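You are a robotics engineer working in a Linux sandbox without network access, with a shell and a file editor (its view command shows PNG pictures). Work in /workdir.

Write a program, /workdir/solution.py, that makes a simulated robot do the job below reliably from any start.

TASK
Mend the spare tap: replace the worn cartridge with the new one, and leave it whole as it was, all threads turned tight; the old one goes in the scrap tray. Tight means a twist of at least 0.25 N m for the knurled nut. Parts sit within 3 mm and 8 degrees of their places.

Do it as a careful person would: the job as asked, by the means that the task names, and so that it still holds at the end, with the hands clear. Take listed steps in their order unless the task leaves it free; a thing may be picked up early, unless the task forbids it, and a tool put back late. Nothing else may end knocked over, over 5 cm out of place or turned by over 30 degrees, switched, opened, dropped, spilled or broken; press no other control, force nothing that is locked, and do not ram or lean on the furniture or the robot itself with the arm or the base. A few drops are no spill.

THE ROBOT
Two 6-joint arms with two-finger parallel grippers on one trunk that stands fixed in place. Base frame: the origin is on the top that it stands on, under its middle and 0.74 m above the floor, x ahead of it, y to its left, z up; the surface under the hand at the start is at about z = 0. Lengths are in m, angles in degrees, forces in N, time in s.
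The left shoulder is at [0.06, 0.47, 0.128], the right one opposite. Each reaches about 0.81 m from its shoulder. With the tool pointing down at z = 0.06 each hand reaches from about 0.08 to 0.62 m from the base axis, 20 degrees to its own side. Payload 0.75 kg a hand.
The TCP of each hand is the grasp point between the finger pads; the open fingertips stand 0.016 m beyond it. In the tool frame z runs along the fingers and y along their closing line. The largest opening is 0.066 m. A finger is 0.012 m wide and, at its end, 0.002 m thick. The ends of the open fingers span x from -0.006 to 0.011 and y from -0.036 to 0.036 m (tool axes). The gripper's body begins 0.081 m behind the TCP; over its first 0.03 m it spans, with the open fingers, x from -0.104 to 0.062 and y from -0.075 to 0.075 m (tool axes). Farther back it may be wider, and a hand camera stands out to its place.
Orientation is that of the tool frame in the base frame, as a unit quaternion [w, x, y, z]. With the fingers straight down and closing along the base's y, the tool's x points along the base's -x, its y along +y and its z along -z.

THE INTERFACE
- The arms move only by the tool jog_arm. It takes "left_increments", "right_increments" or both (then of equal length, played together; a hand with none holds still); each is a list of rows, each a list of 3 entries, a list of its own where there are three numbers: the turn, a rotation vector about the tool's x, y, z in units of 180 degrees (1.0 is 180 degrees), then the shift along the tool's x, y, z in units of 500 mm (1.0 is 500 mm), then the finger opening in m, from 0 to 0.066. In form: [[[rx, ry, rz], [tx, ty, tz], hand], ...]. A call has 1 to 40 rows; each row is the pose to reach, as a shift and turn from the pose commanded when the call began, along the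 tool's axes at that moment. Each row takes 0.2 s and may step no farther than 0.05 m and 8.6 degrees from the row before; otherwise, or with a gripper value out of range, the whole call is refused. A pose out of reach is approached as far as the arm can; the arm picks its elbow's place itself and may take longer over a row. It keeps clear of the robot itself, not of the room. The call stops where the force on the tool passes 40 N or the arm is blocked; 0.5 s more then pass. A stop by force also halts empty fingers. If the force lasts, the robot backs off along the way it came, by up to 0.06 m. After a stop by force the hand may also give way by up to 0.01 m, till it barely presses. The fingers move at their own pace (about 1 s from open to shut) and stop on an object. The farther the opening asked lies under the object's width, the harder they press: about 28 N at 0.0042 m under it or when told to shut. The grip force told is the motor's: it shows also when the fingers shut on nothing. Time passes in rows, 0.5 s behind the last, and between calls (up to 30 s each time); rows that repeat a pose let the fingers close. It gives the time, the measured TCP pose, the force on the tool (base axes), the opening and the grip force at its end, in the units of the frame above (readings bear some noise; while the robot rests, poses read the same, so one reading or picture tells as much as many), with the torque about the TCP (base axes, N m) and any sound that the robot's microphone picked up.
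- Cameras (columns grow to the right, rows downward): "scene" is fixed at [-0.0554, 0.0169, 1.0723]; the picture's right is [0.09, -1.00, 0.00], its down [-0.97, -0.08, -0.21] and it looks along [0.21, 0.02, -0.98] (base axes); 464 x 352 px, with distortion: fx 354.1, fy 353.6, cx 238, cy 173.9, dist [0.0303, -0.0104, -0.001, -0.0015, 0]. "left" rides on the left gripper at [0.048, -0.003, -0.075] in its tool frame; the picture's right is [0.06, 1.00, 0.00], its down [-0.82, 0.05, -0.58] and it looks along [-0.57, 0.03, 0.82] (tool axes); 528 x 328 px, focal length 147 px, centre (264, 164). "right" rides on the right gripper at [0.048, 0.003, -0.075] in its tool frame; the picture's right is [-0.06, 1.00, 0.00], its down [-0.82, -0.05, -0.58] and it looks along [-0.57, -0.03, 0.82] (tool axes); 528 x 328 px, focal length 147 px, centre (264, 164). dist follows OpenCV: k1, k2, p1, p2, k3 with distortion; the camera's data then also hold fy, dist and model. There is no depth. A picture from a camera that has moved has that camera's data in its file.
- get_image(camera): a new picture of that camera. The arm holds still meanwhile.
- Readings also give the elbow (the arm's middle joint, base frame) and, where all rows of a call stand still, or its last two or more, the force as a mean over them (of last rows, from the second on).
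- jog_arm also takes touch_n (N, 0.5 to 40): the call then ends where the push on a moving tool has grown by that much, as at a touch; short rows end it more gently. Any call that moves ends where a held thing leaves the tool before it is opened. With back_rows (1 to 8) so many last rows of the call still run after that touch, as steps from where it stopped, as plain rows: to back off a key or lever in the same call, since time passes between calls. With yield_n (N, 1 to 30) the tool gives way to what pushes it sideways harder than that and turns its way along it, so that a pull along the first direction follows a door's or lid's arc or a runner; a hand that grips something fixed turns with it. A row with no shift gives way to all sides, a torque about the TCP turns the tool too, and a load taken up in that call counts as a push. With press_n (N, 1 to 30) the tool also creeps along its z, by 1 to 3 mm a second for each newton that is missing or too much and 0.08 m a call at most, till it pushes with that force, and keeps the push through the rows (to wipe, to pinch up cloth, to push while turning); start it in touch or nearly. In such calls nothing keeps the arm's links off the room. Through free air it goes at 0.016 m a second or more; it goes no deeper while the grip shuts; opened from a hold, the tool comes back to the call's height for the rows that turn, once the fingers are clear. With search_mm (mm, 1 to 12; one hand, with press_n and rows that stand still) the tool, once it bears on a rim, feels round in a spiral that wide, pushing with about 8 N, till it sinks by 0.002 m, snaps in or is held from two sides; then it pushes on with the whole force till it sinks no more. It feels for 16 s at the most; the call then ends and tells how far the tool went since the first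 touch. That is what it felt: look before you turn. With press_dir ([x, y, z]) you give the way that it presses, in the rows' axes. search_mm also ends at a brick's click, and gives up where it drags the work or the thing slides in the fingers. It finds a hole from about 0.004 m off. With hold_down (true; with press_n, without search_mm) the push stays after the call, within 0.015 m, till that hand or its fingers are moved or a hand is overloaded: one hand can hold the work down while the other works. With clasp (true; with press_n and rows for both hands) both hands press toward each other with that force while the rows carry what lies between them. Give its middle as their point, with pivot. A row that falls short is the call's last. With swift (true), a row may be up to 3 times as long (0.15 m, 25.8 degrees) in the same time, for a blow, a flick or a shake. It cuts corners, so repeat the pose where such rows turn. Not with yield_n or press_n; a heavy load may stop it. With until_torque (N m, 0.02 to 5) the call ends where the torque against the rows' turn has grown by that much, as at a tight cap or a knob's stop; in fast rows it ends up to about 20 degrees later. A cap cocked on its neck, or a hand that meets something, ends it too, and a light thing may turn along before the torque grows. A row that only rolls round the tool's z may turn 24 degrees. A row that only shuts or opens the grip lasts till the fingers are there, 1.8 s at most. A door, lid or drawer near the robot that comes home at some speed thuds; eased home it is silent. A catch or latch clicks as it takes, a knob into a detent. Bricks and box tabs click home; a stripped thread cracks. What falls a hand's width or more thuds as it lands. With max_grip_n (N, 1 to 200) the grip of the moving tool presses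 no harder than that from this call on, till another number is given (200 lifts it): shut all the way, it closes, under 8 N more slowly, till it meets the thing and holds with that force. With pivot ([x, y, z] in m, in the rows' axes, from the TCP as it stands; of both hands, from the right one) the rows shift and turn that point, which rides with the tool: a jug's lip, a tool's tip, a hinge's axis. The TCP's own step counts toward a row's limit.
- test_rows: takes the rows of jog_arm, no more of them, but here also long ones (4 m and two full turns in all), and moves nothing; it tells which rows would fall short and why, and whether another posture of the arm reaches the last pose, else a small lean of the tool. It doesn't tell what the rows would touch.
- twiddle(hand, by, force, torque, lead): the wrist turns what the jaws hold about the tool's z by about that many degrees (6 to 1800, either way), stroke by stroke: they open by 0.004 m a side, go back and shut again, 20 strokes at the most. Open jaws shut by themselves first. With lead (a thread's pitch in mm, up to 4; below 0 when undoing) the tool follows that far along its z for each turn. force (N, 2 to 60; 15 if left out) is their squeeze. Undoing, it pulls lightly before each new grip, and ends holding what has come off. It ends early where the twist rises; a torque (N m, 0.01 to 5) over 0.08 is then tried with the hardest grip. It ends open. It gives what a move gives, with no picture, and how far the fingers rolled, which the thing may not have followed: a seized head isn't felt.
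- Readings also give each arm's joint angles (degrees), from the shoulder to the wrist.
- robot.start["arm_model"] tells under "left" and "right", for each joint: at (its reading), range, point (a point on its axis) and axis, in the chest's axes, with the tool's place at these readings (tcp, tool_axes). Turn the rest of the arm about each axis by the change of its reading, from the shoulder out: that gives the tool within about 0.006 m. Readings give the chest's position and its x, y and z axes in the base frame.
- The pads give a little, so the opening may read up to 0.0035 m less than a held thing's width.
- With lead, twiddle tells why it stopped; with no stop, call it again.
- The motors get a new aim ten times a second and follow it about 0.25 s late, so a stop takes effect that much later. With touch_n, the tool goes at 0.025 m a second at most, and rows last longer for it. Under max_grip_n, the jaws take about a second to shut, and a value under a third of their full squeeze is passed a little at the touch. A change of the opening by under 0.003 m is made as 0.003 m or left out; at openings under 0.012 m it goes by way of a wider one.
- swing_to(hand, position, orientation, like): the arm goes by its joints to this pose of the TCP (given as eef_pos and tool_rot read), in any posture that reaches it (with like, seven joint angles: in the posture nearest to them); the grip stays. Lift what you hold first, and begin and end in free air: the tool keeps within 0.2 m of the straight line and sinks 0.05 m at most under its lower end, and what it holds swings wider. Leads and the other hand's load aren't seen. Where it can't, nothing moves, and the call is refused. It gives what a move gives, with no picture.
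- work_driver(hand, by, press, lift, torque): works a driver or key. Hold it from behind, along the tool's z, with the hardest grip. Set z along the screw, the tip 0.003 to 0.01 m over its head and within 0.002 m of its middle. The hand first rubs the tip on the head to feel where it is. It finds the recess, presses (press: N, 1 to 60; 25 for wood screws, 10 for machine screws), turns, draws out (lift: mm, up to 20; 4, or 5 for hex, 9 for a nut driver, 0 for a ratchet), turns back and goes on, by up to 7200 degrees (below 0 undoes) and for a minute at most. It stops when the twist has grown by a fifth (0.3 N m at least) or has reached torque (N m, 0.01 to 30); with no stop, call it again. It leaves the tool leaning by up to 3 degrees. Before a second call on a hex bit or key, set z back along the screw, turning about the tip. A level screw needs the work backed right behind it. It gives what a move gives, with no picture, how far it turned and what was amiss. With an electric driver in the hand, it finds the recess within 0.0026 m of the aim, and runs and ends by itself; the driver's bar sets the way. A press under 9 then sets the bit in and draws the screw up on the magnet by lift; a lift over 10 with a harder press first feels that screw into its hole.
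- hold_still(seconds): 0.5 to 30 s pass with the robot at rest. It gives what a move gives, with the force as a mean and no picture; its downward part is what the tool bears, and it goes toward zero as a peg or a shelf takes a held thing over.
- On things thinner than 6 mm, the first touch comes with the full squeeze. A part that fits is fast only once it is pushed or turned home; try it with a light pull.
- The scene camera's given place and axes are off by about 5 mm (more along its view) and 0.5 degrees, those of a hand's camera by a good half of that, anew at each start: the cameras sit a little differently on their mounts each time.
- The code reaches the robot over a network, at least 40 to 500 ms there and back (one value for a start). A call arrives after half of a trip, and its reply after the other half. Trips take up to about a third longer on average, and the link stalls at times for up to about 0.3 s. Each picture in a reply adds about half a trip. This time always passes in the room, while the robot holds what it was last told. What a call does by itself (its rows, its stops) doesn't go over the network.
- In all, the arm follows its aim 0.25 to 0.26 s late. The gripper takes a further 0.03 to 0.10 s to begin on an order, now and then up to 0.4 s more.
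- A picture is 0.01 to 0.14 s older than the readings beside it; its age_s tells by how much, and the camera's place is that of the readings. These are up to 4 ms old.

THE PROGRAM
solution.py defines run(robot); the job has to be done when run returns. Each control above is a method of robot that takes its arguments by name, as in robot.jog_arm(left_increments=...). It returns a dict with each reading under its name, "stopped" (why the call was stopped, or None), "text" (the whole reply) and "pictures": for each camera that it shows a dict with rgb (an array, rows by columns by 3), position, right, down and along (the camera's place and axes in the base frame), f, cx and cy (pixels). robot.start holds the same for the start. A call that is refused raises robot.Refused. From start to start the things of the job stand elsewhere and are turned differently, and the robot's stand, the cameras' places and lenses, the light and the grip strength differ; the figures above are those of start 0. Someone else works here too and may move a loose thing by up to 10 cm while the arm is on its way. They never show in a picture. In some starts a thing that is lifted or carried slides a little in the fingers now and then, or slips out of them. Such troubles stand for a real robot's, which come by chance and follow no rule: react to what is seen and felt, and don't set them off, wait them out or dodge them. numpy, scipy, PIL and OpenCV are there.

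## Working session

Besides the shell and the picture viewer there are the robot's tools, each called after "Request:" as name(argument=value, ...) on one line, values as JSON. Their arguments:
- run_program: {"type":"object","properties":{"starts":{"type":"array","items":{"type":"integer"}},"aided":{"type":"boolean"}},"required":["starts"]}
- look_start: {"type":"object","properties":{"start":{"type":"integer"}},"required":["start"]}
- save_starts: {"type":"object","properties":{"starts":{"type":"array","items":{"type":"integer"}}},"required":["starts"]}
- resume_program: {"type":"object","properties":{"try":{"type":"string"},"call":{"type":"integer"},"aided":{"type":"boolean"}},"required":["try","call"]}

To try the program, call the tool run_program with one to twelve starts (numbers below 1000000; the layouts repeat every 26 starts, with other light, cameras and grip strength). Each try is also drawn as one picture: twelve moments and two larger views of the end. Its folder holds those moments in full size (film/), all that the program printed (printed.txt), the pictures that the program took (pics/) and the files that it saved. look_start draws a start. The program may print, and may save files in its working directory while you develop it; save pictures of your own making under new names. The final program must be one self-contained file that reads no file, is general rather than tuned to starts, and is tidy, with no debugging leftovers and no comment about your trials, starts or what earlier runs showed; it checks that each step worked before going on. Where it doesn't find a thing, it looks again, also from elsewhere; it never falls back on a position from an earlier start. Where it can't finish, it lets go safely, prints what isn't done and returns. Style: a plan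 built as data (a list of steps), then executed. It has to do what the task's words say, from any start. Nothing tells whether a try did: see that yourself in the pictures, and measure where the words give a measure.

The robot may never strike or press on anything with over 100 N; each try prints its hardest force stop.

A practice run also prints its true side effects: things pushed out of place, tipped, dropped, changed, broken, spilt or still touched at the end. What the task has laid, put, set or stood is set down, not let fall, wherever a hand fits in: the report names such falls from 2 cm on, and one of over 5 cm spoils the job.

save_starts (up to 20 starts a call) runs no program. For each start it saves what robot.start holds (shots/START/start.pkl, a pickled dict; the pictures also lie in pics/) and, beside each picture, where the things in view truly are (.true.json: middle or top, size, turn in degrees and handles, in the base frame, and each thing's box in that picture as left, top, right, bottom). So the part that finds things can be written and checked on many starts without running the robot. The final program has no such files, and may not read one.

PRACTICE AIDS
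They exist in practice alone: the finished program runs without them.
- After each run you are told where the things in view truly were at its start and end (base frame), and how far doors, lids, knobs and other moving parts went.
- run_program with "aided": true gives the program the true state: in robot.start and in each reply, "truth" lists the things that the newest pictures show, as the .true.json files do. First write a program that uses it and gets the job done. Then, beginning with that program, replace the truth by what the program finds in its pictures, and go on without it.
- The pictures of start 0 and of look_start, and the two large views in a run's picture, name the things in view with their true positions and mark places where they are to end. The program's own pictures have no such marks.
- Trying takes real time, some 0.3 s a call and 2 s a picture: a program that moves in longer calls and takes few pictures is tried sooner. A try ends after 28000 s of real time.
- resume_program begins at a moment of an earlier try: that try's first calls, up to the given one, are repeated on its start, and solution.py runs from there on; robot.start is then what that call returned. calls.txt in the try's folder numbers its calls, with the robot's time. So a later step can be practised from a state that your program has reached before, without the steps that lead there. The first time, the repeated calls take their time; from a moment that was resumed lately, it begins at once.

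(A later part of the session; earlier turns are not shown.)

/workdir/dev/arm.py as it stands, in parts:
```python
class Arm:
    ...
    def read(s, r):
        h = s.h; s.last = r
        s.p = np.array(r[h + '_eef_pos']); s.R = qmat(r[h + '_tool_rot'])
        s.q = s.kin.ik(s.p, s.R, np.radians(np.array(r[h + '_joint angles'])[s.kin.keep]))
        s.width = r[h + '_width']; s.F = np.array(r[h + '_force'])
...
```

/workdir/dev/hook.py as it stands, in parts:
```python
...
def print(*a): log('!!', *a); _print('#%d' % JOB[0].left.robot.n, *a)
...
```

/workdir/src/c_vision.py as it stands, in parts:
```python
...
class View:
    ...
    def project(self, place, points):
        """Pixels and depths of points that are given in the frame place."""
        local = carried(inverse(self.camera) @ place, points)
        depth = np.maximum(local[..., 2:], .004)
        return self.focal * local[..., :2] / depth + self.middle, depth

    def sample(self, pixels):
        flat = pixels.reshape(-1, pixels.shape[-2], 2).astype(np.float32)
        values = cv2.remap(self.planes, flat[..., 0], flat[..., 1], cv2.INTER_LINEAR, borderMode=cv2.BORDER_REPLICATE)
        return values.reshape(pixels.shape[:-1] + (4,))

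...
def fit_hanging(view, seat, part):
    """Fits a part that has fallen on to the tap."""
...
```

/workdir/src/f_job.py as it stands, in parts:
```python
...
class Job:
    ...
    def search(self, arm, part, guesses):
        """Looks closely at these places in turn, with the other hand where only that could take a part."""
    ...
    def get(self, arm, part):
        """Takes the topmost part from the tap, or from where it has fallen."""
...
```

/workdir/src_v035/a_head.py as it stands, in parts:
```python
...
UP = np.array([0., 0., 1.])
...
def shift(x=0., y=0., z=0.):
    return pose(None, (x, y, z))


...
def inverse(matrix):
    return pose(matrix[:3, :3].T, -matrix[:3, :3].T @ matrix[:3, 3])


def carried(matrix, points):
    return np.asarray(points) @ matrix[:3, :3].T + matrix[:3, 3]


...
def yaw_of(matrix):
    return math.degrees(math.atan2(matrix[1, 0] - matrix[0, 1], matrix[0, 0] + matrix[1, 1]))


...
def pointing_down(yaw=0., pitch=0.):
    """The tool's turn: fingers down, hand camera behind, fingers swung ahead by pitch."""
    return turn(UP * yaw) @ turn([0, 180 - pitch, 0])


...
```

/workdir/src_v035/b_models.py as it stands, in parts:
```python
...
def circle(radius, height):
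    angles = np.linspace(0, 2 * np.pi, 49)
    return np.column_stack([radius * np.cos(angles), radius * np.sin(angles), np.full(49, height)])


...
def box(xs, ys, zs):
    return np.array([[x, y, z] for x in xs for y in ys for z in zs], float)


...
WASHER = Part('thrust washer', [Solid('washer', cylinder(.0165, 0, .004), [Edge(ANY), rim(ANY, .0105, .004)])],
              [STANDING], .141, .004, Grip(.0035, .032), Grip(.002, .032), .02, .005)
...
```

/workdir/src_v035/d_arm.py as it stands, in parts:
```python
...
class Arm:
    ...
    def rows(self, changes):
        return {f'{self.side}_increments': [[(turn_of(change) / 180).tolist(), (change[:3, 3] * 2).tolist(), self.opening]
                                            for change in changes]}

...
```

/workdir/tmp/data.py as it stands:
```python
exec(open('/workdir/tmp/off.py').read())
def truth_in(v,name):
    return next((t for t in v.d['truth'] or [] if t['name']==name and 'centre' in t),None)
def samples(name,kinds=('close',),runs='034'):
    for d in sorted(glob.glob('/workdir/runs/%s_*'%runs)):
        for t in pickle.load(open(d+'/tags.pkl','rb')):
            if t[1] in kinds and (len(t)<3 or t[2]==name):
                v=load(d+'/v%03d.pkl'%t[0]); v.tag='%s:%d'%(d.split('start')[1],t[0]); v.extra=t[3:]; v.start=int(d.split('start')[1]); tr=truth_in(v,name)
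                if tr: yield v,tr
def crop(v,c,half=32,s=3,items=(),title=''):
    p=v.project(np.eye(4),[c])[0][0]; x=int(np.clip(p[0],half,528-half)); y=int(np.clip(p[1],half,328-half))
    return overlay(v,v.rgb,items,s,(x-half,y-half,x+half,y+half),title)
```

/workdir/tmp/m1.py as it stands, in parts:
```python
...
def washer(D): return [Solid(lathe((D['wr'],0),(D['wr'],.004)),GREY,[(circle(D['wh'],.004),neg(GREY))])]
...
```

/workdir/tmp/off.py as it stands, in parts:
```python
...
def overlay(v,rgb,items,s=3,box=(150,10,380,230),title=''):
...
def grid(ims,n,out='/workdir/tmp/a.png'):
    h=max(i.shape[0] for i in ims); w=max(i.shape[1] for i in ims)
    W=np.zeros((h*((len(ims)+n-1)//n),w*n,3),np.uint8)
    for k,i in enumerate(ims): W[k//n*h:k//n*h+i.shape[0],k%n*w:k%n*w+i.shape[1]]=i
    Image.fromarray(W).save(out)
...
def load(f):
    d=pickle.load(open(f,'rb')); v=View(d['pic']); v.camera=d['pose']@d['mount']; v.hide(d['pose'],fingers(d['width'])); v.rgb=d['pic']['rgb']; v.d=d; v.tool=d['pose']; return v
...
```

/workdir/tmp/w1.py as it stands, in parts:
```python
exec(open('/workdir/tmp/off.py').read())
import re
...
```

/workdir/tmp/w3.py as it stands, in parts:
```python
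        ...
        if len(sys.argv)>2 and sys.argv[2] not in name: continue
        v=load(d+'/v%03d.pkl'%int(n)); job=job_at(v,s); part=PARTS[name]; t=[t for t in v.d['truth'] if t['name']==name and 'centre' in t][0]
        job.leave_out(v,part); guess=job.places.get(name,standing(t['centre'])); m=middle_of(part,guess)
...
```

```bash
cd /workdir; ./ev 036 | sed 's/![^#|]*/! /g' | cut -c1-420; grep -h " look " runs/036_start100/log.txt | python3 -c "
import sys,re
last={}
for l in sys.stdin:
    n=l.split()[0]
    for k in 'tray','handle','worn':
        m=re.search(k+r' (\[[^]]*\] y\S+ t\d+)',l)
        if m and m.group(1)!=last.get(k): print(n,k,m.group(1),end=' | '); last[k]=m.group(1)
"; echo; ./lg 036_start100 handle,tray 700 744 | grep -v "fit_tap\|^ #[0-9]* [0-9]*s.*[0-9]$" | cut -c1-250
```

```text
036_start100 |0@0 |1@8 |2@11 |3@17 |4@57 |5@107 |6@149 |7@192 |8@237 |9@279 |10@287 |11@343 |12@396 tint0.063 |13@451 |14@511 |15@559 |16@608 |17@677 |18@704 #710! #744! #750! #762! #774! #783! #811! #839! #866! #890! #893! #918! #918! 
036_start101 |0@0 |1@10 |2@13 |3@19 STOP#37 #38! #50! #82! #91! #93! #98! #109! #114! #138! |4@187 #220! #229! |5@252 |6@294 |7@338 |8@384 |9@426 |10@438 |11@497 |12@557 STOP#580 #581! #614! #621! #628! #634! #640! #658! #664! #671! #678! #696! #703! #703! 
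036_start102 |0@0 |1@8 |2@11 |3@17 |4@58 |5@107 |6@147 |7@190 |8@236 |9@278 |10@289 |11@345 |12@404 tint-0.043 |13@459 |14@516 |15@565 |16@614 |17@685 |18@712 END 764
036_start103 |0@0 |1@8 |2@11 |3@17 STOP#35 #36! #42! #48! #54! #72! #107! #136! #148! |4@189 |5@240 |6@280 |7@323 |8@367 |9@408 |10@416 |11@472 |12@523 #543! #558! #572! #586! #601! #616! #622! #637! #652! #658! #672 #672! #686 #686! #686! 
036_start104 |0@0 |1@8 |2@11 |3@17 |4@55 |5@104 |6@147 |7@188 |8@234 |9@277 |10@285 |11@341 STOP#383 |12@391 tint0.002 |13@448 |14@505 |15@556 |16@607 |17@675 |18@702 END 754
036_start97 |0@0 |1@8 |2@11 |3@17 |4@58 |5@108 |6@150 |7@192 |8@239 |9@280 |10@288 |11@347 MISS#411 MISS#462 MISS#514 STOP#543 |12@563 MISS#610 MISS#635 tint0.022 |13@672 STOP#720 |14@730 |15@778 MISS#821 MISS#844 |16@878 MISS#921 MISS#947 |17@995 |18@1019 #1072! #1110 END 1122
036_start98 |0@0 |1@8 |2@11 |3@17 |4@56 |5@105 |6@147 |7@190 |8@234 |9@275 |10@283 |11@339 #371! #395! #477 |12@488 STOP#512 #513! #528! |13@618 |14@675 |15@726 |16@777 |17@850 |18@878 END 930
036_start99 |0@0 |1@8 |2@13 |3@19 |4@60 |5@106 |6@147 |7@189 |8@230 |9@270 |10@276 |11@334 |12@390 tint-0.036 |13@442 STOP#491 |14@498 |15@544 |16@594 |17@663 |18@688 END 737
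#5 tray [133, -240, 13] y-104.0 t0 | #5 handle [203, -37, 177] y-77.0 t3 | #38 handle [254, -290, 69] y-89.0 t3 | #60 handle [254, -291, 12] y-88.0 t0 | #60 worn [232, -31, 144] y-77.0 t0 | #255 worn [231, -30, 144] y-76.0 t0 | #284 worn [231, -31, 144] y-77.0 t0 | #317 worn [128, -241, 96] y-72.0 t1 | #340 worn [127, -238, 41] y-72.0 t0 | #710 handle [236, -349, 12] y-78.0 t0 | #713 handle [236, -350, 12] y-78.0 t0 | #747 tray [133, -241, 13] y-104.0 t0 | #747 worn [127, -239, 41] y-72.0 t0 | #842 tray [157, -249, 13] y-105.0 t0 | #842 worn [150, -244, 41] y-70.0 t0 | #869 tray [174, -253, 13] y-103.0 t0 | #869 worn [166, -247, 41] y-68.0 t0 | #893 tray [195, -261, 13] y-107.0 t0 | #893 worn [155, -239, 41] y165.0 t0 | 
== step 18 at call 704: put on the mixer handle
 > obtain right mixer handle
 > fetch right mixer handle
 > search right mixer handle
 > find_loose right mixer handle
 #707 look handle [254, -291, 12] y-88.0 t0; tray [133, -240, 13] y-104.0 t0
 likely mixer handle 1 spots 9.1s: 0.83 [285.7 -292.8 8.3] t2; 0.63 [289.6 -291.9 16.2] t91; 0.62 [291.5 -305.7 20.4] t89; 0.61 [286.6 -290.8 15.3] t93; 0.60 [285.6 -292.6 8.4] t2
 > pick mixer handle
 > choose mixer handle
 < choose (Grasp(stage=0, yaw=0, pitch=0), 0)
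 #710 look handle [236, -349, 12] y-78.0 t0; tray [133, -240, 13] y-104.0 t0
 fit_loose 0.26 [283.8 -301.0 -0.8] yaw 3.0 lean [0.6 -1.9]
 fit_loose 0.15 [291.0 -286.8 -0.6] yaw -138.7 lean [0.6 -1.9]
 fit_loose 0.14 [293.0 -287.5 -3.3] yaw 178.0 lean [0.1 -1.0]
 fit_loose 0.14 [288.8 -285.3 2.9] yaw -171.0 lean [-0.2 -0.6]
 fit_loose 0.33 [285.0 -285.9 22.0] yaw 14.5 lean [-90.1 -8.6]
!! put on the mixer handle: the mixer handle is not as it seemed
 > obtain right mixer handle
 > fetch right mixer handle
 > search right mixer handle
 > find_loose right mixer handle
 #713 look handle [236, -350, 12] y-78.0 t0; tray [133, -240, 13] y-104.0 t0
 likely mixer handle 1 spots 9.3s: 0.24 [292.3 -322.7 14.2] t0; 0.24 [294.1 -324.5 19.5] t1; 0.21 [256.9 -266.1 25.7] t90; 0.20 [294.2 -321.4 16.2] t89; 0.19 [297.8 -326.4 9.2] t179
 > find_on_tap right mixer handle
 #716 look handle [236, -350, 12] y-78.0 t0; tray [133, -240, 13] y-104.0 t0
 fit_hanging 0.46 [233.9 -38.1 163.9] yaw 12.8 lean [6.8 11.6]
 > search right mixer handle
 #719 look handle [236, -350, 12] y-78.0 t0; tray [133, -240, 13] y-104.0 t0
 likely mixer handle 59 spots 79.0s: 0.87 [187.1 -215.2 26.0] t91; 0.83 [183.0 -229.7 26.1] t90; 0.83 [264.3 -341.1 19.4] t2; 0.81 [181.3 -114.2 43.6] t89; 0.79 [177.8 -99.9 21.3] t89
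 > find_loose right mixer handle
 #722 look handle [236, -350, 12] y-78.0 t0; tray [133, -240, 13] y-104.0 t0
 likely mixer handle 1 spots 8.6s: 0.61 [193.7 -211.5 15.7] t91; 0.51 [201.9 -199.1 15.6] t91; 0.50 [190.7 -196.5 26.2] t92; 0.50 [187.7 -207.2 26.0] t89; 0.43 [207.2 -244.7 9.3] t176
 > pick mixer handle
 > choose mixer handle
 < choose (Grasp(stage=1, yaw=0, pitch=0), 0)
 #725 look handle [236, -350, 12] y-78.0 t0; tray [133, -240, 13] y-104.0 t0
 fit_loose 0.33 [190.3 -215.2 9.0] yaw -22.4 lean [88.6 -20.1]
 fit_loose 0.45 [193.8 -184.6 18.5] yaw -5.9 lean [-89.1 23.5]
 fit_loose 0.48 [194.6 -186.7 24.1] yaw -6.1 lean [-90.5 22.6]
 fit_loose 0.30 [187.6 -207.7 17.9] yaw -19.1 lean [84.3 -16.0]
 fit_loose 0.25 [219.3 -245.3 15.2] yaw 129.7 lean [-31.9 172.6]
 > choose mixer handle
 < choose (Grasp(stage=2, yaw=180, pitch=0), 0)
 #728 look handle [236, -350, 12] y-78.0 t0; tray [133, -240, 13] y-104.0 t0
 fit_loose 0.45 [193.0 -184.1 18.1] yaw -5.9 lean [-90.4 22.3]
 fit_loose 0.46 [195.6 -186.1 24.8] yaw -5.0 lean [-90.7 22.4]
 fit_loose 0.35 [189.8 -204.0 2.7] yaw -21.2 lean [88.3 -17.3]
 fit_loose 0.40 [186.5 -218.0 11.9] yaw -20.0 lean [83.7 -17.7]
 fit_loose 0.30 [219.8 -247.3 15.3] yaw 122.4 lean [-19.9 174.0]
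 > take right mixer handle
!! put on the mixer handle: the fingers did not get the mixer handle
 > obtain right mixer handle
 > fetch right mixer handle
 > search right mixer handle
 > find_loose right mixer handle
```

```bash
cd /workdir; F='fit_tap\|^ #[0-9]* [0-9]*s.*[0-9]$\|> search\|> obtain\|> fetch\|> choose\|> find_loose\|> pick'; ./lg 036_start101 handle 36 139 | grep -v "$F" | cut -c1-230 | awk '/fit_loose/{printf "%s t%s; ", $2, $9; next} {print}'; echo; ./lg 036_start101 handle 91 99 | grep "^ #[0-9]* [0-9]*s"
```

```text
 #37 43s l [258.0 29.2 243.0] yaw 6.8 lean [-0.6 0.0] F [0.7, 0.5, -0.4] Tz 0.0 w 0.0 g 23.4 ['stopped in row 3 (left hand): the held thing left the tool; the commanded pose is now the measured one']
!! take off the mixer handle: the mixer handle has left the fingers
 > find_on_tap left mixer handle
 #41 look handle [5, 118, 12] y-97.0 t0
 fit_hanging 0.45 [249.6 25.9 166.9] yaw 4.9 lean [9.0 3.6]
 #44 look handle [5, 118, 12] y-97.0 t0
 likely mixer handle 57 spots 66.3s: 0.79 [126.7 175.1 20.9] t91; 0.78 [122.0 170.4 26.1] t91; 0.68 [133.7 153.5 26.3] t90; 0.65 [263.0 127.7 15.9] t93; 0.63 [249.1 123.8 20.9] t87
 #47 look handle [5, 118, 12] y-97.0 t0
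 likely mixer handle 1 spots 7.6s: 0.59 [94.5 158.5 15.9] t91; 0.52 [138.1 152.5 26.0] t90; 0.48 [105.5 155.0 16.1] t91; 0.40 [103.7 157.7 9.0] t0; 0.38 [103.6 157.9 9.1] t0
 < choose (Grasp(stage=1, yaw=0, pitch=0), 0)
 #50 look handle [5, 118, 12] y-97.0 t0
0.26 t[-8.8; 0.32 t[-89.5; 0.20 t[90.7; 0.34 t[-0.1; 0.30 t[-0.3; !! take off the mixer handle: the mixer handle is not as it seemed
 #53 look handle [5, 118, 12] y-97.0 t0
 likely mixer handle 1 spots 7.8s: 0.61 [103.4 146.5 26.5] t87; 0.53 [92.9 155.1 21.0] t95; 0.49 [102.2 170.7 26.0] t90; 0.48 [102.9 155.2 26.4] t88; 0.41 [101.4 157.5 9.2] t0
 < choose (Grasp(stage=1, yaw=0, pitch=0), 0)
 #56 look handle [5, 118, 12] y-97.0 t0
0.27 t[-87.3; 0.41 t[-7.2; 0.22 t[-88.3; 0.28 t[87.5; 0.33 t[-0.5;  < choose (Grasp(stage=1, yaw=0, pitch=0), 0)
 #59 look handle [5, 118, 12] y-97.0 t0
0.30 t[-9.4; 0.51 t[-81.3; 0.20 t[87.4; 0.33 t[-0.7; 0.36 t[-88.8;  < choose (Grasp(stage=1, yaw=0, pitch=0), 0)
 #62 look handle [5, 118, 12] y-97.0 t0
0.55 t[-80.8; 0.42 t[-13.3; 0.33 t[-0.8; 0.21 t[-89.3; 0.26 t[85.5;  > take left mixer handle
!! take off the mixer handle: the fingers did not get the mixer handle
 #85 look handle [5, 118, 12] y-97.0 t0
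 likely mixer handle 1 spots 8.5s: 0.57 [99.8 145.2 26.1] t88; 0.54 [98.9 146.3 16.1] t88; 0.42 [129.6 159.1 20.9] t96; 0.37 [136.4 145.3 9.2] t179; 0.36 [132.8 162.1 26.1] t92
 < choose (Grasp(stage=1, yaw=0, pitch=0), 0)
 #88 look handle [5, 118, 12] y-97.0 t0
0.22 t[-87.3; 0.22 t[-88.1; 0.62 t[-3.6; 0.30 t[-138.3; 0.28 t[35.1;  < choose (Grasp(stage=2, yaw=0, pitch=20), 0)
 #91 look handle [5, 118, 12] y-97.0 t0
0.24 t[-5.0; 0.37 t[-87.3; 0.45 t[-83.0; 0.30 t[-153.8; 0.24 t[35.0; !! take off the mixer handle: the mixer handle is not as it seemed
 #92 182s l [131.1 157.7 229.9] yaw 115.7 lean [5.4 -10.4] F [0.7, -2.8, 1.7] Tz -0.04 w 65.9 g 0.0 ['left hand out of reach, approached as far as the arm can: row 15 (row 15: joint 6 at its end (1 is at the shoulder); short by 0.
 #93 183s l [130.6 157.5 229.9] yaw 115.5 lean [5.3 -10.4] F [1.8, -2.7, 1.7] Tz -0.02 w 65.9 g 0.0 ['left hand out of reach, approached as far as the arm can: row 1 (row 1: joint 6 at its end (1 is at the shoulder); short by 0.00
!! take off the mixer handle: the left arm did not get to where it was sent
 #96 look handle [5, 118, 12] y-97.0 t0
 likely mixer handle 1 spots 8.1s: 0.62 [126.5 160.6 16.1] t97; 0.58 [100.1 146.6 16.3] t88; 0.47 [141.5 133.1 21.1] t91; 0.43 [129.0 188.7 15.8] t95; 0.38 [128.8 160.4 25.7] t93
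 < choose (Grasp(stage=2, yaw=0, pitch=20), 0)
 #97 204s l [130.8 162.1 234.8] yaw 106.9 lean [7.7 -10.6] F [-1.7, 3.1, -1.9] Tz 0.03 w 57.9 g 0.1 ['left hand out of reach, approached as far as the arm can: row 19 (row 19: joint 6 at its end (1 is at the shoulder); short by 0.
 #98 205s l [132.6 162.6 234.5] yaw 107.4 lean [7.8 -10.6] F [-0.5, 0.3, 1.2] Tz -0.02 w 57.9 g 0.0 ['left hand out of reach, approached as far as the arm can: row 1 (row 1: joint 6 at its end (1 is at the shoulder); short by 0.01
!! take off the mixer handle: the left arm did not get to where it was sent
 #99 206s l [133.2 162.7 233.9] yaw 107.4 lean [7.5 -10.5] F [-1.8, 2.4, -2.9] Tz 0.04 w 65.9 g 0.0 ['left hand out of reach, approached as far as the arm can: row 1 (row 1: joint 6 at its end (1 is at the shoulder); short by 0.00
 #101 look handle [5, 118, 12] y-97.0 t0
 likely mixer handle 1 spots 8.5s: 0.53 [103.3 146.0 21.0] t88; 0.52 [129.8 187.7 14.9] t93; 0.50 [130.2 160.7 26.4] t93; 0.48 [129.7 187.3 14.6] t93; 0.46 [156.8 133.6 21.1] t91
 < choose (Grasp(stage=1, yaw=0, pitch=0), 0)
 #104 look handle [5, 118, 12] y-97.0 t0
0.21 t[-87.8; 0.39 t[-4.7; 0.61 t[-3.5; 0.61 t[-3.9; 0.36 t[90.0;  < choose (Grasp(stage=2, yaw=0, pitch=20), 0)
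 #107 look handle [5, 118, 12] y-97.0 t0
0.25 t[-4.0; 0.27 t[-1.3; 0.28 t[-6.1; 0.30 t[88.7; 0.36 t[-87.8;  < choose (Grasp(stage=2, yaw=180, pitch=0), 0)
 #108 234s l [129.6 169.3 236.0] yaw 116.1 lean [5.9 -10.7] F [1.2, -3.0, 1.4] Tz -0.03 w 57.9 g 0.0 ['left hand out of reach, approached as far as the arm can: row 15 (row 15: joint 6 at its end (1 is at the shoulder); short by 0
 #109 235s l [128.8 169.1 235.7] yaw 115.9 lean [5.7 -10.7] F [1.0, -2.5, 1.0] Tz -0.02 w 57.9 g 0.2 ['left hand out of reach, approached as far as the arm can: row 1 (row 1: joint 6 at its end (1 is at the shoulder); short by 0.0
!! take off the mixer handle: the left arm did not get to where it was sent
 #112 look handle [5, 118, 12] y-97.0 t0
 likely mixer handle 1 spots 8.5s: 0.48 [126.7 161.1 16.1] t93; 0.46 [133.6 156.4 8.9] t1; 0.43 [128.6 192.7 20.6] t93; 0.42 [133.7 157.5 14.1] t1; 0.41 [126.0 217.4 25.9] t94
 < choose (Grasp(stage=2, yaw=0, pitch=20), 0)
 #113 257s l [128.9 173.2 235.3] yaw 107.3 lean [7.2 -10.8] F [-1.5, 3.5, -1.9] Tz 0.0 w 57.9 g 0.1 ['left hand out of reach, approached as far as the arm can: row 19 (row 19: joint 6 at its end (1 is at the shoulder); short by 0.
 #114 258s l [129.9 173.3 235.7] yaw 107.5 lean [7.3 -10.6] F [-1.1, 0.7, -0.4] Tz 0.0 w 57.9 g 0.1 ['left hand out of reach, approached as far as the arm can: row 1 (row 1: joint 6 at its end (1 is at the shoulder); short by 0.01
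!! take off the mixer handle: the left arm did not get to where it was sent
 #115 260s l [130.6 173.6 234.9] yaw 107.5 lean [6.9 -10.5] F [-0.3, 2.3, -1.3] Tz -0.04 w 65.9 g 0.0 ['left hand out of reach, approached as far as the arm can: row 1 (row 1: joint 6 at its end (1 is at the shoulder); short by 0.
 #117 look handle [5, 118, 12] y-97.0 t0
 likely mixer handle 1 spots 8.5s: 0.61 [138.0 146.7 21.0] t88; 0.50 [132.2 158.9 15.5] t93; 0.47 [145.6 132.1 16.0] t91; 0.44 [125.4 186.0 25.1] t94; 0.43 [128.8 187.6 21.0] t93
 < choose (Grasp(stage=1, yaw=0, pitch=0), 0)
 #120 look handle [5, 118, 12] y-97.0 t0
0.42 t[-86.3; 0.41 t[-16.6; 0.43 t[90.6; 0.46 t[-7.9; 0.26 t[-1.5;  > take left mixer handle
!! take off the mixer handle: the fingers did not get the mixer handle
 > find_on_tap left mixer handle

 #92 182s l [131.1 157.7 229.9] yaw 115.7 lean [5.4 -10.4] F [0.7, -2.8, 1.7] Tz -0.04 w 65.9 g 0.0 ['left hand out of reach, approached as far as the arm can: row 15 (row 15: joint 6 at its end (1 is at the shoulder); short by 0.002 m and 9.0 degrees)']
 #93 183s l [130.6 157.5 229.9] yaw 115.5 lean [5.3 -10.4] F [1.8, -2.7, 1.7] Tz -0.02 w 65.9 g 0.0 ['left hand out of reach, approached as far as the arm can: row 1 (row 1: joint 6 at its end (1 is at the shoulder); short by 0.006 m and 7.0 degrees)']
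 #94 190s l [125.3 159.6 239.4] yaw -0.5 lean [0.1 0.5] F [0.1, -2.0, -0.7] Tz -0.03 w 65.9 g 0.1
 #95 192s l [126.5 160.2 129.2] yaw -0.1 lean [0.5 0.5] F [0.5, 0.1, 1.2] Tz -0.06 w 65.9 g 0.1
 #97 204s l [130.8 162.1 234.8] yaw 106.9 lean [7.7 -10.6] F [-1.7, 3.1, -1.9] Tz 0.03 w 57.9 g 0.1 ['left hand out of reach, approached as far as the arm can: row 19 (row 19: joint 6 at its end (1 is at the shoulder); short by 0.0 m and 7.0 degrees)']
 #98 205s l [132.6 162.6 234.5] yaw 107.4 lean [7.8 -10.6] F [-0.5, 0.3, 1.2] Tz -0.02 w 57.9 g 0.0 ['left hand out of reach, approached as far as the arm can: row 1 (row 1: joint 6 at its end (1 is at the shoulder); short by 0.014 m and 7.0 degrees)']
 #99 206s l [133.2 162.7 233.9] yaw 107.4 lean [7.5 -10.5] F [-1.8, 2.4, -2.9] Tz 0.04 w 65.9 g 0.0 ['left hand out of reach, approached as far as the arm can: row 1 (row 1: joint 6 at its end (1 is at the shoulder); short by 0.003 m and 6.0 degrees)']
```

```bash
cd /workdir; export OMP_NUM_THREADS=1 OPENBLAS_NUM_THREADS=1; cat > tmp/w2.py <<'P'
exec(open('/workdir/tmp/off.py').read())
ims=[]; s=float(sys.argv[1])
for a in sys.argv[2:]:
    if '_' in a: d='/workdir/runs/%s/'%a.replace('_','_start'); continue
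    v=load(d+'v%03d.pkl'%int(a)); im=overlay(v,v.rgb,[],2,(60,0,470,300),a); ims.append(cv2.resize(im,None,fx=s/2,fy=s/2,interpolation=cv2.INTER_AREA))
grid(ims,int(1700/410/s))
P
python3 tmp/w2.py 1.3 036_100 719 722 728 036_101 41 47 50 036_103 39 42 54
```

```text
(no output)
```

View /workdir/tmp/a.png

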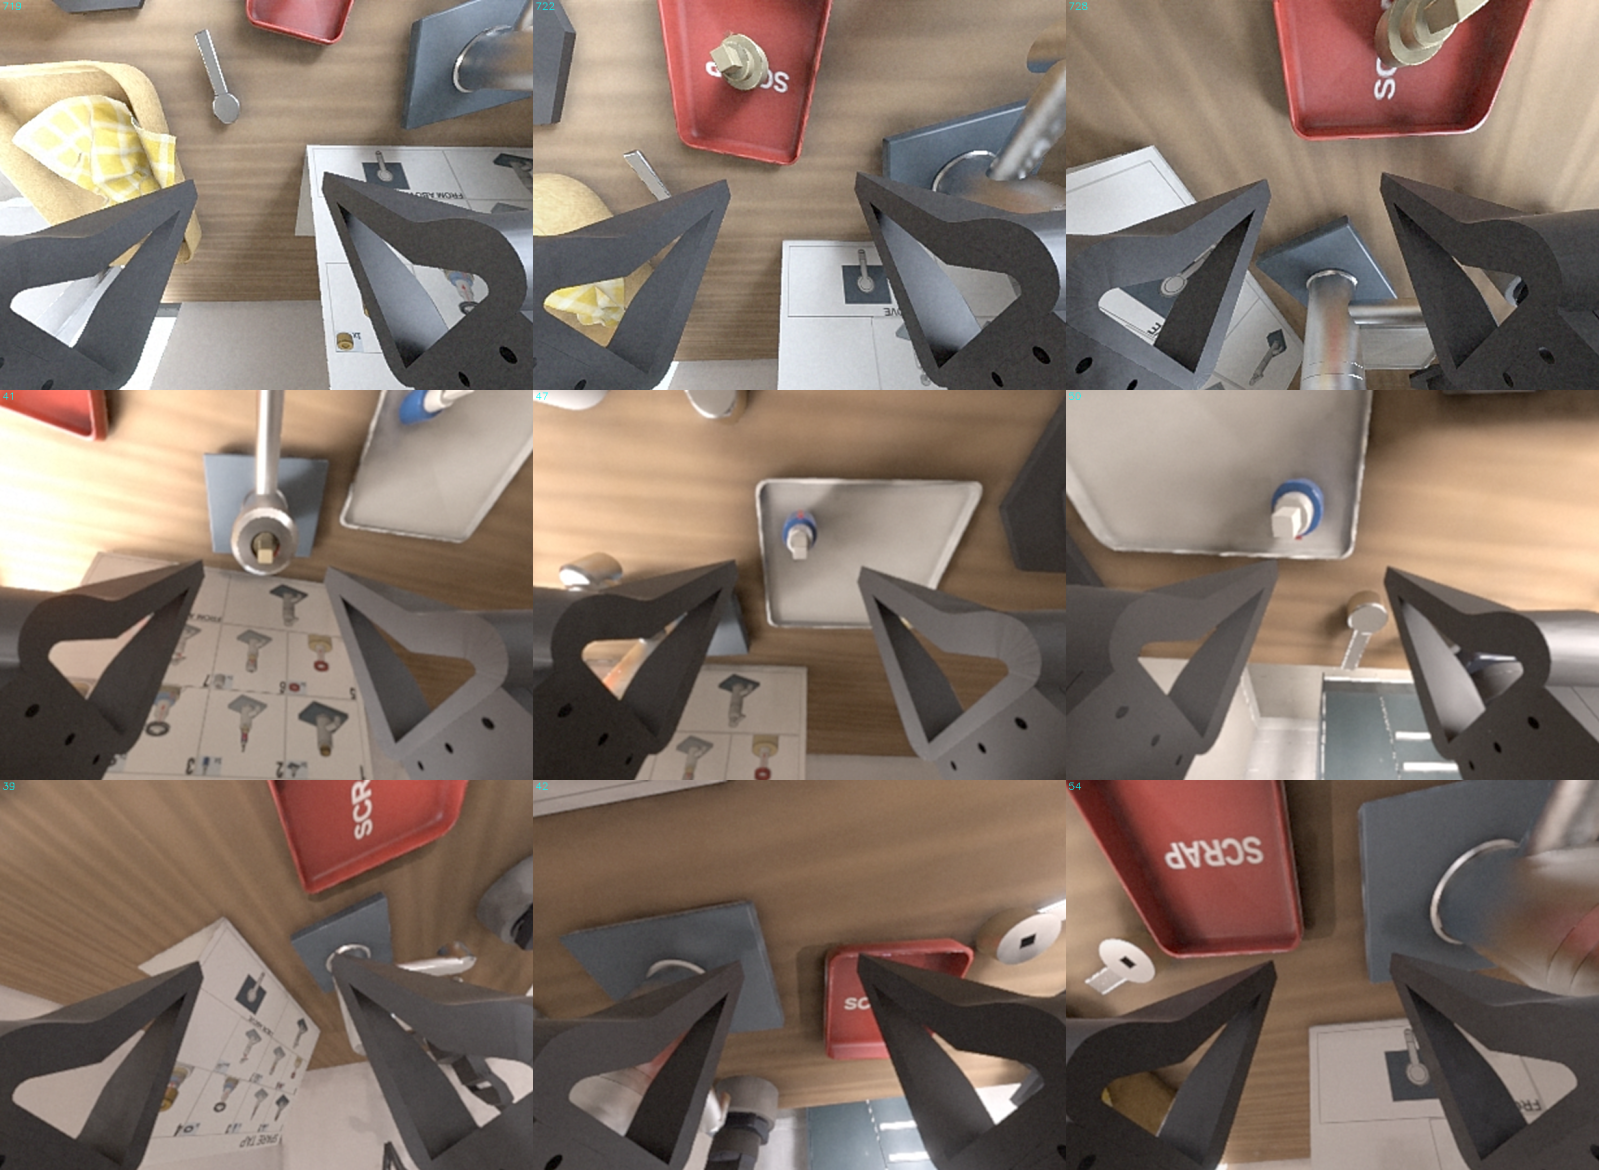

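```bash
cd /workdir; F='fit_tap\|^ #[0-9]* [0-9]*s.*[0-9]$\|> search\|> obtain\|> fetch\|> choose\|> find_loose\|> pick\|fit_loose'; ./lg 036_start101 handle,cover 140 232 | grep -v "$F" | cut -c1-200; ./lg 036_start101 cover 210 221 | grep "^ #[0-9]* [0-9]*s" | cut -c1-120; ./lg 036_start101 washer,new 575 625 | grep -v "$F" | cut -c1-200;  ./lg 036_start101 cover 607 614 | grep "^ #[0-9]* [0-9]*s" | cut -c1-120
```

```text
 #141 look handle [5, 118, 12] y-97.0 t0; cover [257, 31, 139] y-84.0 t0
 fit_hanging 0.50 [251.3 34.5 168.2] yaw 7.4 lean [-14.9 7.6]
 #144 look handle [5, 118, 12] y-97.0 t0; cover [257, 31, 139] y-84.0 t0
 likely mixer handle 63 spots 78.0s: 0.80 [30.1 107.7 16.1] t90; 0.78 [34.0 -22.9 26.5] t88; 0.76 [26.4 -34.3 26.2] t90; 0.72 [29.5 -37.5 21.2] t90; 0.72 [34.4 -30.5 16.1] t91
 #147 look handle [5, 118, 12] y-97.0 t0; cover [257, 31, 139] y-84.0 t0
 likely mixer handle 1 spots 11.0s: 0.76 [34.6 116.3 19.1] t2; 0.53 [34.5 103.1 21.8] t84; 0.51 [34.6 116.2 18.8] t2; 0.51 [34.5 116.4 19.0] t2; 0.42 [32.8 106.6 21.3] t86
 < choose (Grasp(stage=0, yaw=0, pitch=0), 0)
 #150 look handle [5, 118, 12] y-97.0 t0; cover [257, 31, 139] y-84.0 t0
 > take left mixer handle
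 #165 look handle [4, 120, 12] y-92.0 t0; cover [257, 31, 139] y-84.0 t0
 fit_held 0.58 [1.9 1.0 17.1] yaw -81.0 lean [118.8 134.8]
 > park left
 > parking left left
 < parking 0.0s (array([354.0, 264.0, 0.1]), 0, 0, 0)
 > set_down left
 #169 look handle [324, 262, 67] y-90.0 t1; cover [257, 31, 139] y-84.0 t0
 fit_held 0.74 [1.5 1.4 16.8] yaw 175.7 lean [179.5 -10.3]
 > release left
== step 4 at call 187: take off the dome cover
 > see_tap left
 #190 look handle [323, 264, 12] y-90.0 t0; cover [257, 31, 139] y-84.0 t0
 > pull left dome cover
 > take left dome cover
 #204 look handle [323, 264, 12] y-90.0 t0; cover [257, 31, 139] y-84.0 t0
 fit_held 0.47 [2.7 0.5 30.8] yaw 75.9 lean [-110.2 141.9]
 #205 411s l [257.7 30.7 150.6] yaw 6.7 lean [0.1 -0.4] F [0.0, -0.4, -3.7] Tz 0.01 w 52.0 g 30.2 ['heard: pop']
 > park left
 > parking left left
 < parking 0.0s (array([306.0, 180.1, 0.1]), 0, 0, 0)
 > set_down left
 #213 look handle [323, 264, 12] y-90.0 t0; cover [307, 181, 82] y-91.0 t1
 fit_held 0.54 [2.9 0.3 31.1] yaw 37.6 lean [-57.3 169.9]
!! take off the dome cover: the dome cover does not come to rest where it should
 > park left
 > parking left left
 < parking 0.0s (array([312.0, 330.1, 0.1]), 0, 0, 0)
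 > set_down left
 #223 look handle [323, 264, 12] y-90.0 t0; cover [314, 331, 79] y-91.0 t1
 fit_held 0.67 [3.2 0.3 31.3] yaw 2.0 lean [-2.8 178.8]
!! take off the dome cover: the dome cover does not come to rest where it should
 > park left
 > parking left left
 < parking 0.0s (array([426.0, 300.0, 0.0]), 0, 0, 0)
 > set_down left
 #232 look handle [323, 264, 12] y-90.0 t0; cover [429, 299, 80] y-91.0 t1
 fit_held 0.64 [3.1 0.4 31.3] yaw -0.0 lean [0.4 178.8]
 #210 416s l [257.5 31.3 244.7] yaw 6.9 lean [1.3 0.2] F [-2.8, 5.1, -2.5] Tz -0.02 w 52.0 g 30.1
 #211 418s l [308.7 176.6 234.8] yaw 0.3 lean [-0.4 -0.3] F [2.6, -2.9, 1.2] Tz 0.04 w 52.2 g 29.5
 #212 420s l [308.8 180.0 90.5] yaw -0.4 lean [0.9 1.0] F [0.5, -0.3, 1.5] Tz 0.01 w 52.0 g 29.7
 #214 421s l [310.4 180.3 77.8] yaw 0.1 lean [0.2 0.7] F [1.1, -0.4, 2.0] Tz 0.03 w 52.0 g 30.3
 #215 422s l [309.1 179.9 66.6] yaw 0.2 lean [-0.1 0.2] F [-0.2, -0.8, 1.7] Tz -0.03 w 52.0 g 29.6
 #216 422s l [308.0 179.0 54.7] yaw -0.1 lean [-0.2 0.0] F [0.3, -0.8, 1.2] Tz 0.04 w 52.0 g 29.4
 #217 423s l [308.4 178.4 46.7] yaw -0.1 lean [0.3 0.5] F [0.8, 0.3, -0.4] Tz 0.0 w 52.0 g 30.3
 #218 424s l [308.4 179.8 44.0] yaw -0.3 lean [0.2 0.6] F [0.2, -1.3, 3.3] Tz -0.05 w 52.0 g 30.1
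 #219 425s l [308.5 179.7 43.8] yaw -0.3 lean [0.2 0.7] F [-1.9, 0.4, 16.1] Tz 0.01 w 52.0 g 29.7
 #220 426s l [305.8 183.0 77.9] yaw 0.0 lean [-1.1 -0.3] F [0.9, -0.5, -3.2] Tz 0.0 w 52.0 g 29.5
 #221 430s l [314.2 327.9 244.3] yaw 0.5 lean [0.7 0.7] F [2.7, -0.6, 1.2] Tz 0.03 w 52.0 g 30.0
 #578 look new [256, 32, 144] y-84.0 t0; washer [422, 401, 2] y-90.0 t0
 fit_held 0.65 [0.9 0.4 17.0] yaw 40.7 lean [63.0 -168.0]
 > aim left thrust washer
 #580 852s l [393.9 331.7 244.2] yaw 1.5 lean [-0.5 -0.9] F [1.7, 0.3, 0.4] Tz 0.0 w 0.0 g 22.4 ['heard: thud', 'stopped in row 10 (left hand): the held thing left the tool; the commanded pose is now 
!! put on the thrust washer: the thrust washer has left the fingers
 #584 look new [256, 32, 144] y-84.0 t0; washer [426, 404, 2] y40.0 t180
 likely thrust washer 1 spots 0.0s: 0.00 [389.7 350.9 -1.0] t0
 > find_on_tap left thrust washer
 #587 look new [256, 32, 144] y-84.0 t0
 fit_hanging 0.76 [253.4 30.5 142.4] yaw 7.3 lean [-0.1 -13.0]
 > has_washer
 < has_washer True
 tint 0.080
 > pull left thrust washer
 > take left thrust washer
 #602 look new [256, 32, 144] y-85.0 t0
 fit_held 0.42 [4.4 0.3 12.9] yaw 22.7 lean [-32.5 163.2]
 > park left
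 > parking left left
 < parking 0.0s (array([120.0, 72.1, 0.8]), 3, 3, 0)
 > set_down left
 #610 look new [125, 71, 64] y-91.0 t14
 fit_held 0.36 [4.4 0.6 12.9] yaw 22.6 lean [-32.4 163.3]
!! put on the thrust washer: the thrust washer does not come to rest where it should
 > park left
 > parking left left
 < parking 0.0s (array([438.0, 372.1, 0.8]), 3, 3, 0)
 > set_down left
 #617 look new [443, 371, 59] y-92.0 t1; washer [426, 404, 2] y40.0 t180
 fit_held 0.23 [4.6 0.5 12.9] yaw 22.5 lean [-32.4 163.3]
!! put on the thrust washer: the thrust washer does not come to rest where it should
 > park left
 > parking left left
 < parking 0.0s (array([384.0, 420.1, 0.8]), 3, 3, 0)
 > set_down left
 #624 look new [387, 419, 60] y-93.0 t1; washer [426, 404, 2] y40.0 t180
 fit_held 0.34 [5.5 0.4 12.8] yaw 10.3 lean [-13.9 149.8]
 #607 880s l [255.9 32.8 247.2] yaw 7.2 lean [1.5 0.8] F [-2.0, 5.3, -3.3] Tz -0.01 w 28.5 g 29.8
 #608 882s l [121.2 68.4 233.5] yaw -0.7 lean [-0.7 13.1] F [1.2, -4.7, 0.2] Tz -0.02 w 28.5 g 30.1
 #609 884s l [122.7 69.1 76.1] yaw 0.3 lean [1.2 13.7] F [0.5, -0.5, 1.2] Tz 0.04 w 28.5 g 29.5
 #611 885s l [122.0 71.0 63.4] yaw 0.1 lean [0.7 13.5] F [-0.2, -0.6, 0.2] Tz 0.04 w 28.5 g 30.0
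 #612 886s l [121.4 70.9 50.6] yaw 0.1 lean [0.1 13.2] F [0.4, -0.3, 0.9] Tz 0.05 w 28.5 g 30.1
 #613 887s l [127.2 69.7 47.7] yaw 0.4 lean [0.9 13.9] F [0.5, 2.5, 17.8] Tz 0.02 w 28.5 g 30.2
 #614 888s l [122.9 75.8 76.1] yaw 0.0 lean [-1.5 13.4] F [0.9, -1.0, -2.9] Tz -0.02 w 28.5 g 30.2
```

```bash
cd /workdir; F='fit_tap\|^ #[0-9]* [0-9]*s.*[0-9]$\|> search\|> obtain\|> fetch\|> choose\|> find_loose\|> pick'; ./lg 036_start98 new 345 412 | grep  "fit_\|look\|g 3[0-9]\|g 2[0-9]\|likely" | grep -v "fit_tap\|fit_loose 0.[0-4]" | cut -c1-130 | head -24; ./lg 036_start98 washer 510 580 | grep -v "$F" | cut -c1-200; grep -h tint runs/03[0-6]*/log.txt | awk '{print $2}' | sort -n | tr '\n' ' '
```

```text
 #347 look new [74, 166, 41] y-91.0 t0
 #350 look new [74, 166, 41] y-91.0 t0
 likely new cartridge 1 spots 0.8s: 0.70 [56.7 158.6 44.1] t1; 0.37 [27.7 158.3 21.8] t90; 0.25 [75.2 140.3 12.5] t90; 0.24 [52.7 
 #353 look new [74, 166, 41] y-91.0 t0
 fit_loose 0.78 [57.2 156.6 10.7] yaw 2.9 lean [0.3 -1.4]
 #364 457s l [57.3 155.2 77.9] yaw -87.5 lean [14.3 0.3] F [0.0, 1.8, 1.4] Tz 0.03 w 17.4 g 31.8
 #374 look new [71, 166, 41] y-91.0 t0
 likely new cartridge 1 spots 0.8s: 0.66 [53.6 158.6 43.9] t1; 0.32 [80.4 141.9 22.1] t90; 0.30 [72.6 145.1 12.1] t90; 0.27 [62.0 
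 #377 look new [71, 166, 41] y-91.0 t0
 fit_loose 0.79 [53.3 157.0 10.0] yaw 0.6 lean [0.4 -2.0]
 #388 487s l [53.5 155.6 78.1] yaw -86.7 lean [15.2 0.8] F [-0.3, 0.1, 3.0] Tz 0.02 w 17.4 g 32.2
 #398 look new [68, 166, 41] y-91.0 t0
 likely new cartridge 1 spots 0.8s: 0.64 [50.1 158.3 43.6] t1; 0.41 [28.4 157.5 16.7] t91; 0.37 [28.3 156.6 17.5] t89; 0.30 [74.3 
 #401 look new [68, 166, 41] y-91.0 t0
 fit_loose 0.64 [49.4 158.7 6.5] yaw -0.8 lean [-0.4 -0.5]
 #510 look washer [122, -106, 2] y-91.0 t0
 fit_held 0.93 [0.6 0.1 17.0] yaw 167.4 lean [-178.9 19.8]
 > aim right thrust washer
 #512 630s r [204.7 -55.6 249.9] yaw -16.9 lean [-0.7 0.0] F [-0.8, -3.5, -2.1] Tz 0.0 w 0.0 g 24.7 ['heard: thud', 'stopped in row 12 (right hand): the held thing left the tool; the commanded pose is
!! put on the thrust washer: the thrust washer has left the fingers
 #516 look washer [184, -46, 22] y-134.0 t0
 likely thrust washer 1 spots 0.0s: 0.67 [184.2 -48.6 21.4] t1
 < choose (Grasp(stage=1, yaw=15, pitch=40), 2)
 #518 648s r [183.2 -46.2 73.4] yaw 14.8 lean [-10.9 38.9] F [-0.4, 0.6, 1.8] Tz -0.07 w 52.0 g 0.1 {'touch_n': 12}
 #519 look washer [184, -46, 22] y-134.0 t0
 fit_loose 0.64 [189.6 -45.2 21.2] yaw -0.1 lean [1.0 -1.0]
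 > take right thrust washer
!! put on the thrust washer: the fingers met something on their way to the thrust washer
 #531 look washer [184, -46, 22] y-134.0 t0
 likely thrust washer 2 spots 0.1s: 0.53 [188.7 -48.6 16.5] t0
 < choose (Grasp(stage=1, yaw=30, pitch=40), 3)
 #533 673s r [187.5 -48.4 72.4] yaw 29.9 lean [-21.2 35.2] F [0.4, 0.4, 1.7] Tz -0.07 w 52.0 g 0.1 {'touch_n': 12}
 #534 look washer [184, -46, 22] y-134.0 t0
 fit_loose 0.63 [192.3 -43.4 17.2] yaw -0.1 lean [0.2 0.1]
 > take right thrust washer
 #547 look washer [183, -45, 22] y-134.0 t0
 fit_held 0.58 [10.2 0.1 14.9] yaw -0.5 lean [0.7 139.8]
 > park right
 > parking right right
 < parking 0.3s (array([300.0, -366.0, 0.1]), 0, 0, -30)
 > set_down right
 #551 look washer [294, -369, 50] y166.0 t1
 fit_held 0.71 [9.9 0.1 14.7] yaw -0.5 lean [0.6 141.8]
 > release right
 #569 look washer [295, -367, 2] y166.0 t0
 likely thrust washer 1 spots 0.0s: 0.91 [294.7 -369.2 -1.3] t0
 < choose (Grasp(stage=0, yaw=0, pitch=0), 0)
 #572 look washer [295, -367, 2] y166.0 t0
 fit_loose 0.92 [295.4 -368.7 -0.2] yaw -0.3 lean [-0.1 -0.8]
 > take right thrust washer
-0.067 -0.053 -0.050 -0.044 -0.043 -0.043 -0.039 -0.036 -0.036 -0.030 -0.024 -0.023 -0.017 -0.016 -0.005 -0.002 0.000 0.002 0.002 0.002 0.022 0.025 0.028 0.032 0.035 0.063 0.080 0.151 0.155 0.170 0.171 0.197 0.201 0.351 
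```

```bash
cd /workdir; export OMP_NUM_THREADS=1 OPENBLAS_NUM_THREADS=1; cat > tmp/w4.py <<'P'
exec(open('/workdir/tmp/off.py').read())
# washer or not: all hover pictures of the tap with only the cartridge, or cartridge and washer, on it
ims=[]; rows=[]
for d in sorted(glob.glob('/workdir/runs/03[0356]_*')):
    fits=pickle.load(open(d+'/fits.pkl','rb')); got={}
    for n in sorted({f[0] for f in fits if f[1]=='fit_tap'}):
        dd=pickle.load(open(d+'/v%03d.pkl'%n,'rb')); m=dd['state']['mounted']
        if len(m) not in (1,2) or dd['state'][dd['side']]['part'] or abs(yaw_of(dd['pose']@inverse(pointing_down()))-yaw_of(dd['state']['tap']))>10: continue
        f=max((f for f in fits if f[0]==n and f[1]=='fit_tap'),key=lambda f:f[3])
        if f[3]<.52: continue
        v=load(d+'/v%03d.pkl'%n); T={t['name']:t for t in dd['truth'] if 'centre' in t}
        w=T.get('thrust washer'); on=bool(w and w['centre'][2]>.13)
        got[(m[0][:3],on)]=(v,f[2])
    for key,(v,tap) in got.items():
        P=tap@shift(z=.141); px=v.project(P,circle(.0135,.004))[0]; a=np.median(v.sample(px),0)
        pl=np.median(v.sample(v.project(tap,box(np.linspace(-.05,.05,9),(-.06,-.05,.05,.06),[.0195]))[0]),0)
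        rows.append((key,d[-11:],a,pl))
        if d.endswith(('101','97','89','92','65','70')): ims.append(crop(v,carried(tap,UP*.143),28,3,title='%s %s %s'%(d[-3:],*key)))
pickle.dump(rows,open('/workdir/tmp/washer.pkl','wb'))
for key in sorted({r[0] for r in rows}):
    A=np.array([np.r_[r[2],r[2][0]-r[3][0],r[2][3]/r[3][3]] for r in rows if r[0]==key]); print(key,len(A),'min',A.min(0),'max',A.max(0))
grid(ims,9)
P
python3 tmp/w4.py; python3 tmp/w2.py 1.3 036_101 587 >/dev/null; cp tmp/a.png tmp/b.png; python3 tmp/w4.py > /dev/null
```

```text
Traceback (most recent call last):
  File "/workdir/tmp/w4.py", line 18, in <module>
    if d.endswith(('101','97','89','92','65','70')): ims.append(crop(v,carried(tap,UP*.143),28,3,title='%s %s %s'%(d[-3:],*key)))
                                                                ^^^^
NameError: name 'crop' is not defined
Traceback (most recent call last):
  File "/workdir/tmp/w4.py", line 18, in <module>
    if d.endswith(('101','97','89','92','65','70')): ims.append(crop(v,carried(tap,UP*.143),28,3,title='%s %s %s'%(d[-3:],*key)))
                                                                ^^^^
NameError: name 'crop' is not defined
```

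```bash
cd /workdir; export OMP_NUM_THREADS=1 OPENBLAS_NUM_THREADS=1; sed -i '1s/off.py/data.py/' tmp/w4.py; python3 tmp/w4.py
```

```text
('new', False) 28 min [ 0.16 -0.21 -0.27  0.44  0.10  0.85] max [ 0.45 -0.02 -0.14  0.65  0.29  1.21]
('new', True) 26 min [-0.07 -0.02 -0.03  0.30 -0.14  0.67] max [ 0.06  0.05  0.03  0.53 -0.09  0.87]
('wor', True) 35 min [-0.10 -0.02 -0.03  0.30 -0.17  0.65] max [ 0.04  0.07  0.05  0.51 -0.11  0.85]
```

View /workdir/tmp/a.png

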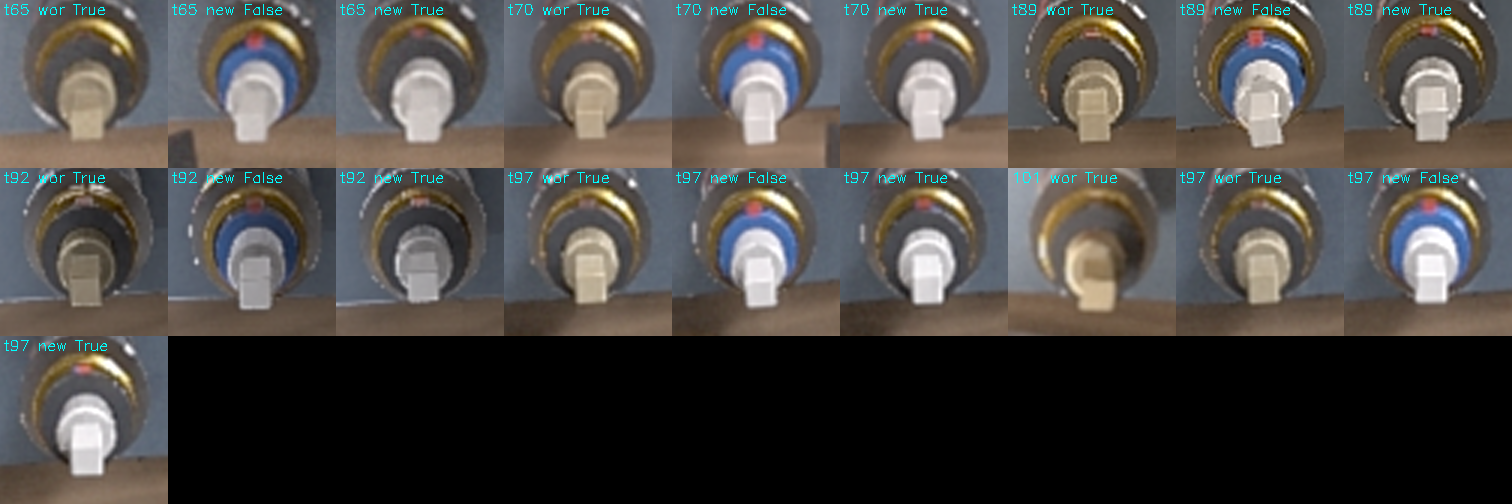

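```bash
cd /workdir; export OMP_NUM_THREADS=1 OPENBLAS_NUM_THREADS=1; cat > tmp/w5.py <<'P'
exec(open('/workdir/tmp/data.py').read())
rows=[]
def share(v,P):
    c,_,y,l=v.sample(v.project(P,circle(.0135,.004))[0]).T
    return np.mean((abs(c+.02)<.12)&(abs(y-.01)<.06)&(l<.58))
for d in sorted(glob.glob('/workdir/runs/03[0356]_*')):
    fits=pickle.load(open(d+'/fits.pkl','rb')); got={}
    for n in sorted({f[0] for f in fits if f[1]=='fit_tap'}):
        dd=pickle.load(open(d+'/v%03d.pkl'%n,'rb')); m=dd['state']['mounted']
        if len(m) not in (1,2) or dd['state'][dd['side']]['part']: continue
        f=max((f for f in fits if f[0]==n and f[1]=='fit_tap'),key=lambda f:f[3])
        if f[3]<.52: continue
        T={t['name']:t for t in dd['truth'] if 'centre' in t}
        w=T.get('thrust washer'); on=bool(w and w['centre'][2]>.13); got[(m[0][:3],on)]=(n,f[2])
    for key,(n,tap) in got.items():
        v=load(d+'/v%03d.pkl'%n); P=tap@shift(z=.141); H=fit_hanging(v,P,WASHER)
        rows.append((key,share(v,P),H.support,share(v,H.pose)))
for key in sorted({r[0] for r in rows}):
    A=np.array([r[1:] for r in rows if r[0]==key]); print(key,len(A),'min',A.min(0),'med',np.median(A,0),'max',A.max(0))
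v=load('/workdir/runs/036_start101/v587.pkl'); H=fit_hanging(v,v.d['state']['tap']@shift(z=.141),WASHER); print(H.support,share(v,H.pose))
P
python3 tmp/w5.py
```

```text
('new', False) 34 min [ 0.00  0.56  0.00] med [ 0.02  0.65  0.02] max [ 0.20  0.79  0.24]
('new', True) 26 min [ 0.53  0.54  0.61] med [ 0.73  0.63  0.77] max [ 0.82  0.73  0.82]
('wor', False) 35 min [ 0.00  0.51  0.00] med [ 0.00  0.60  0.00] max [ 0.06  0.76  0.10]
('wor', True) 35 min [ 0.53  0.57  0.53] med [ 0.67  0.66  0.69] max [ 0.80  0.74  0.82]
0.7616427520278379 0.14285714285714285
```

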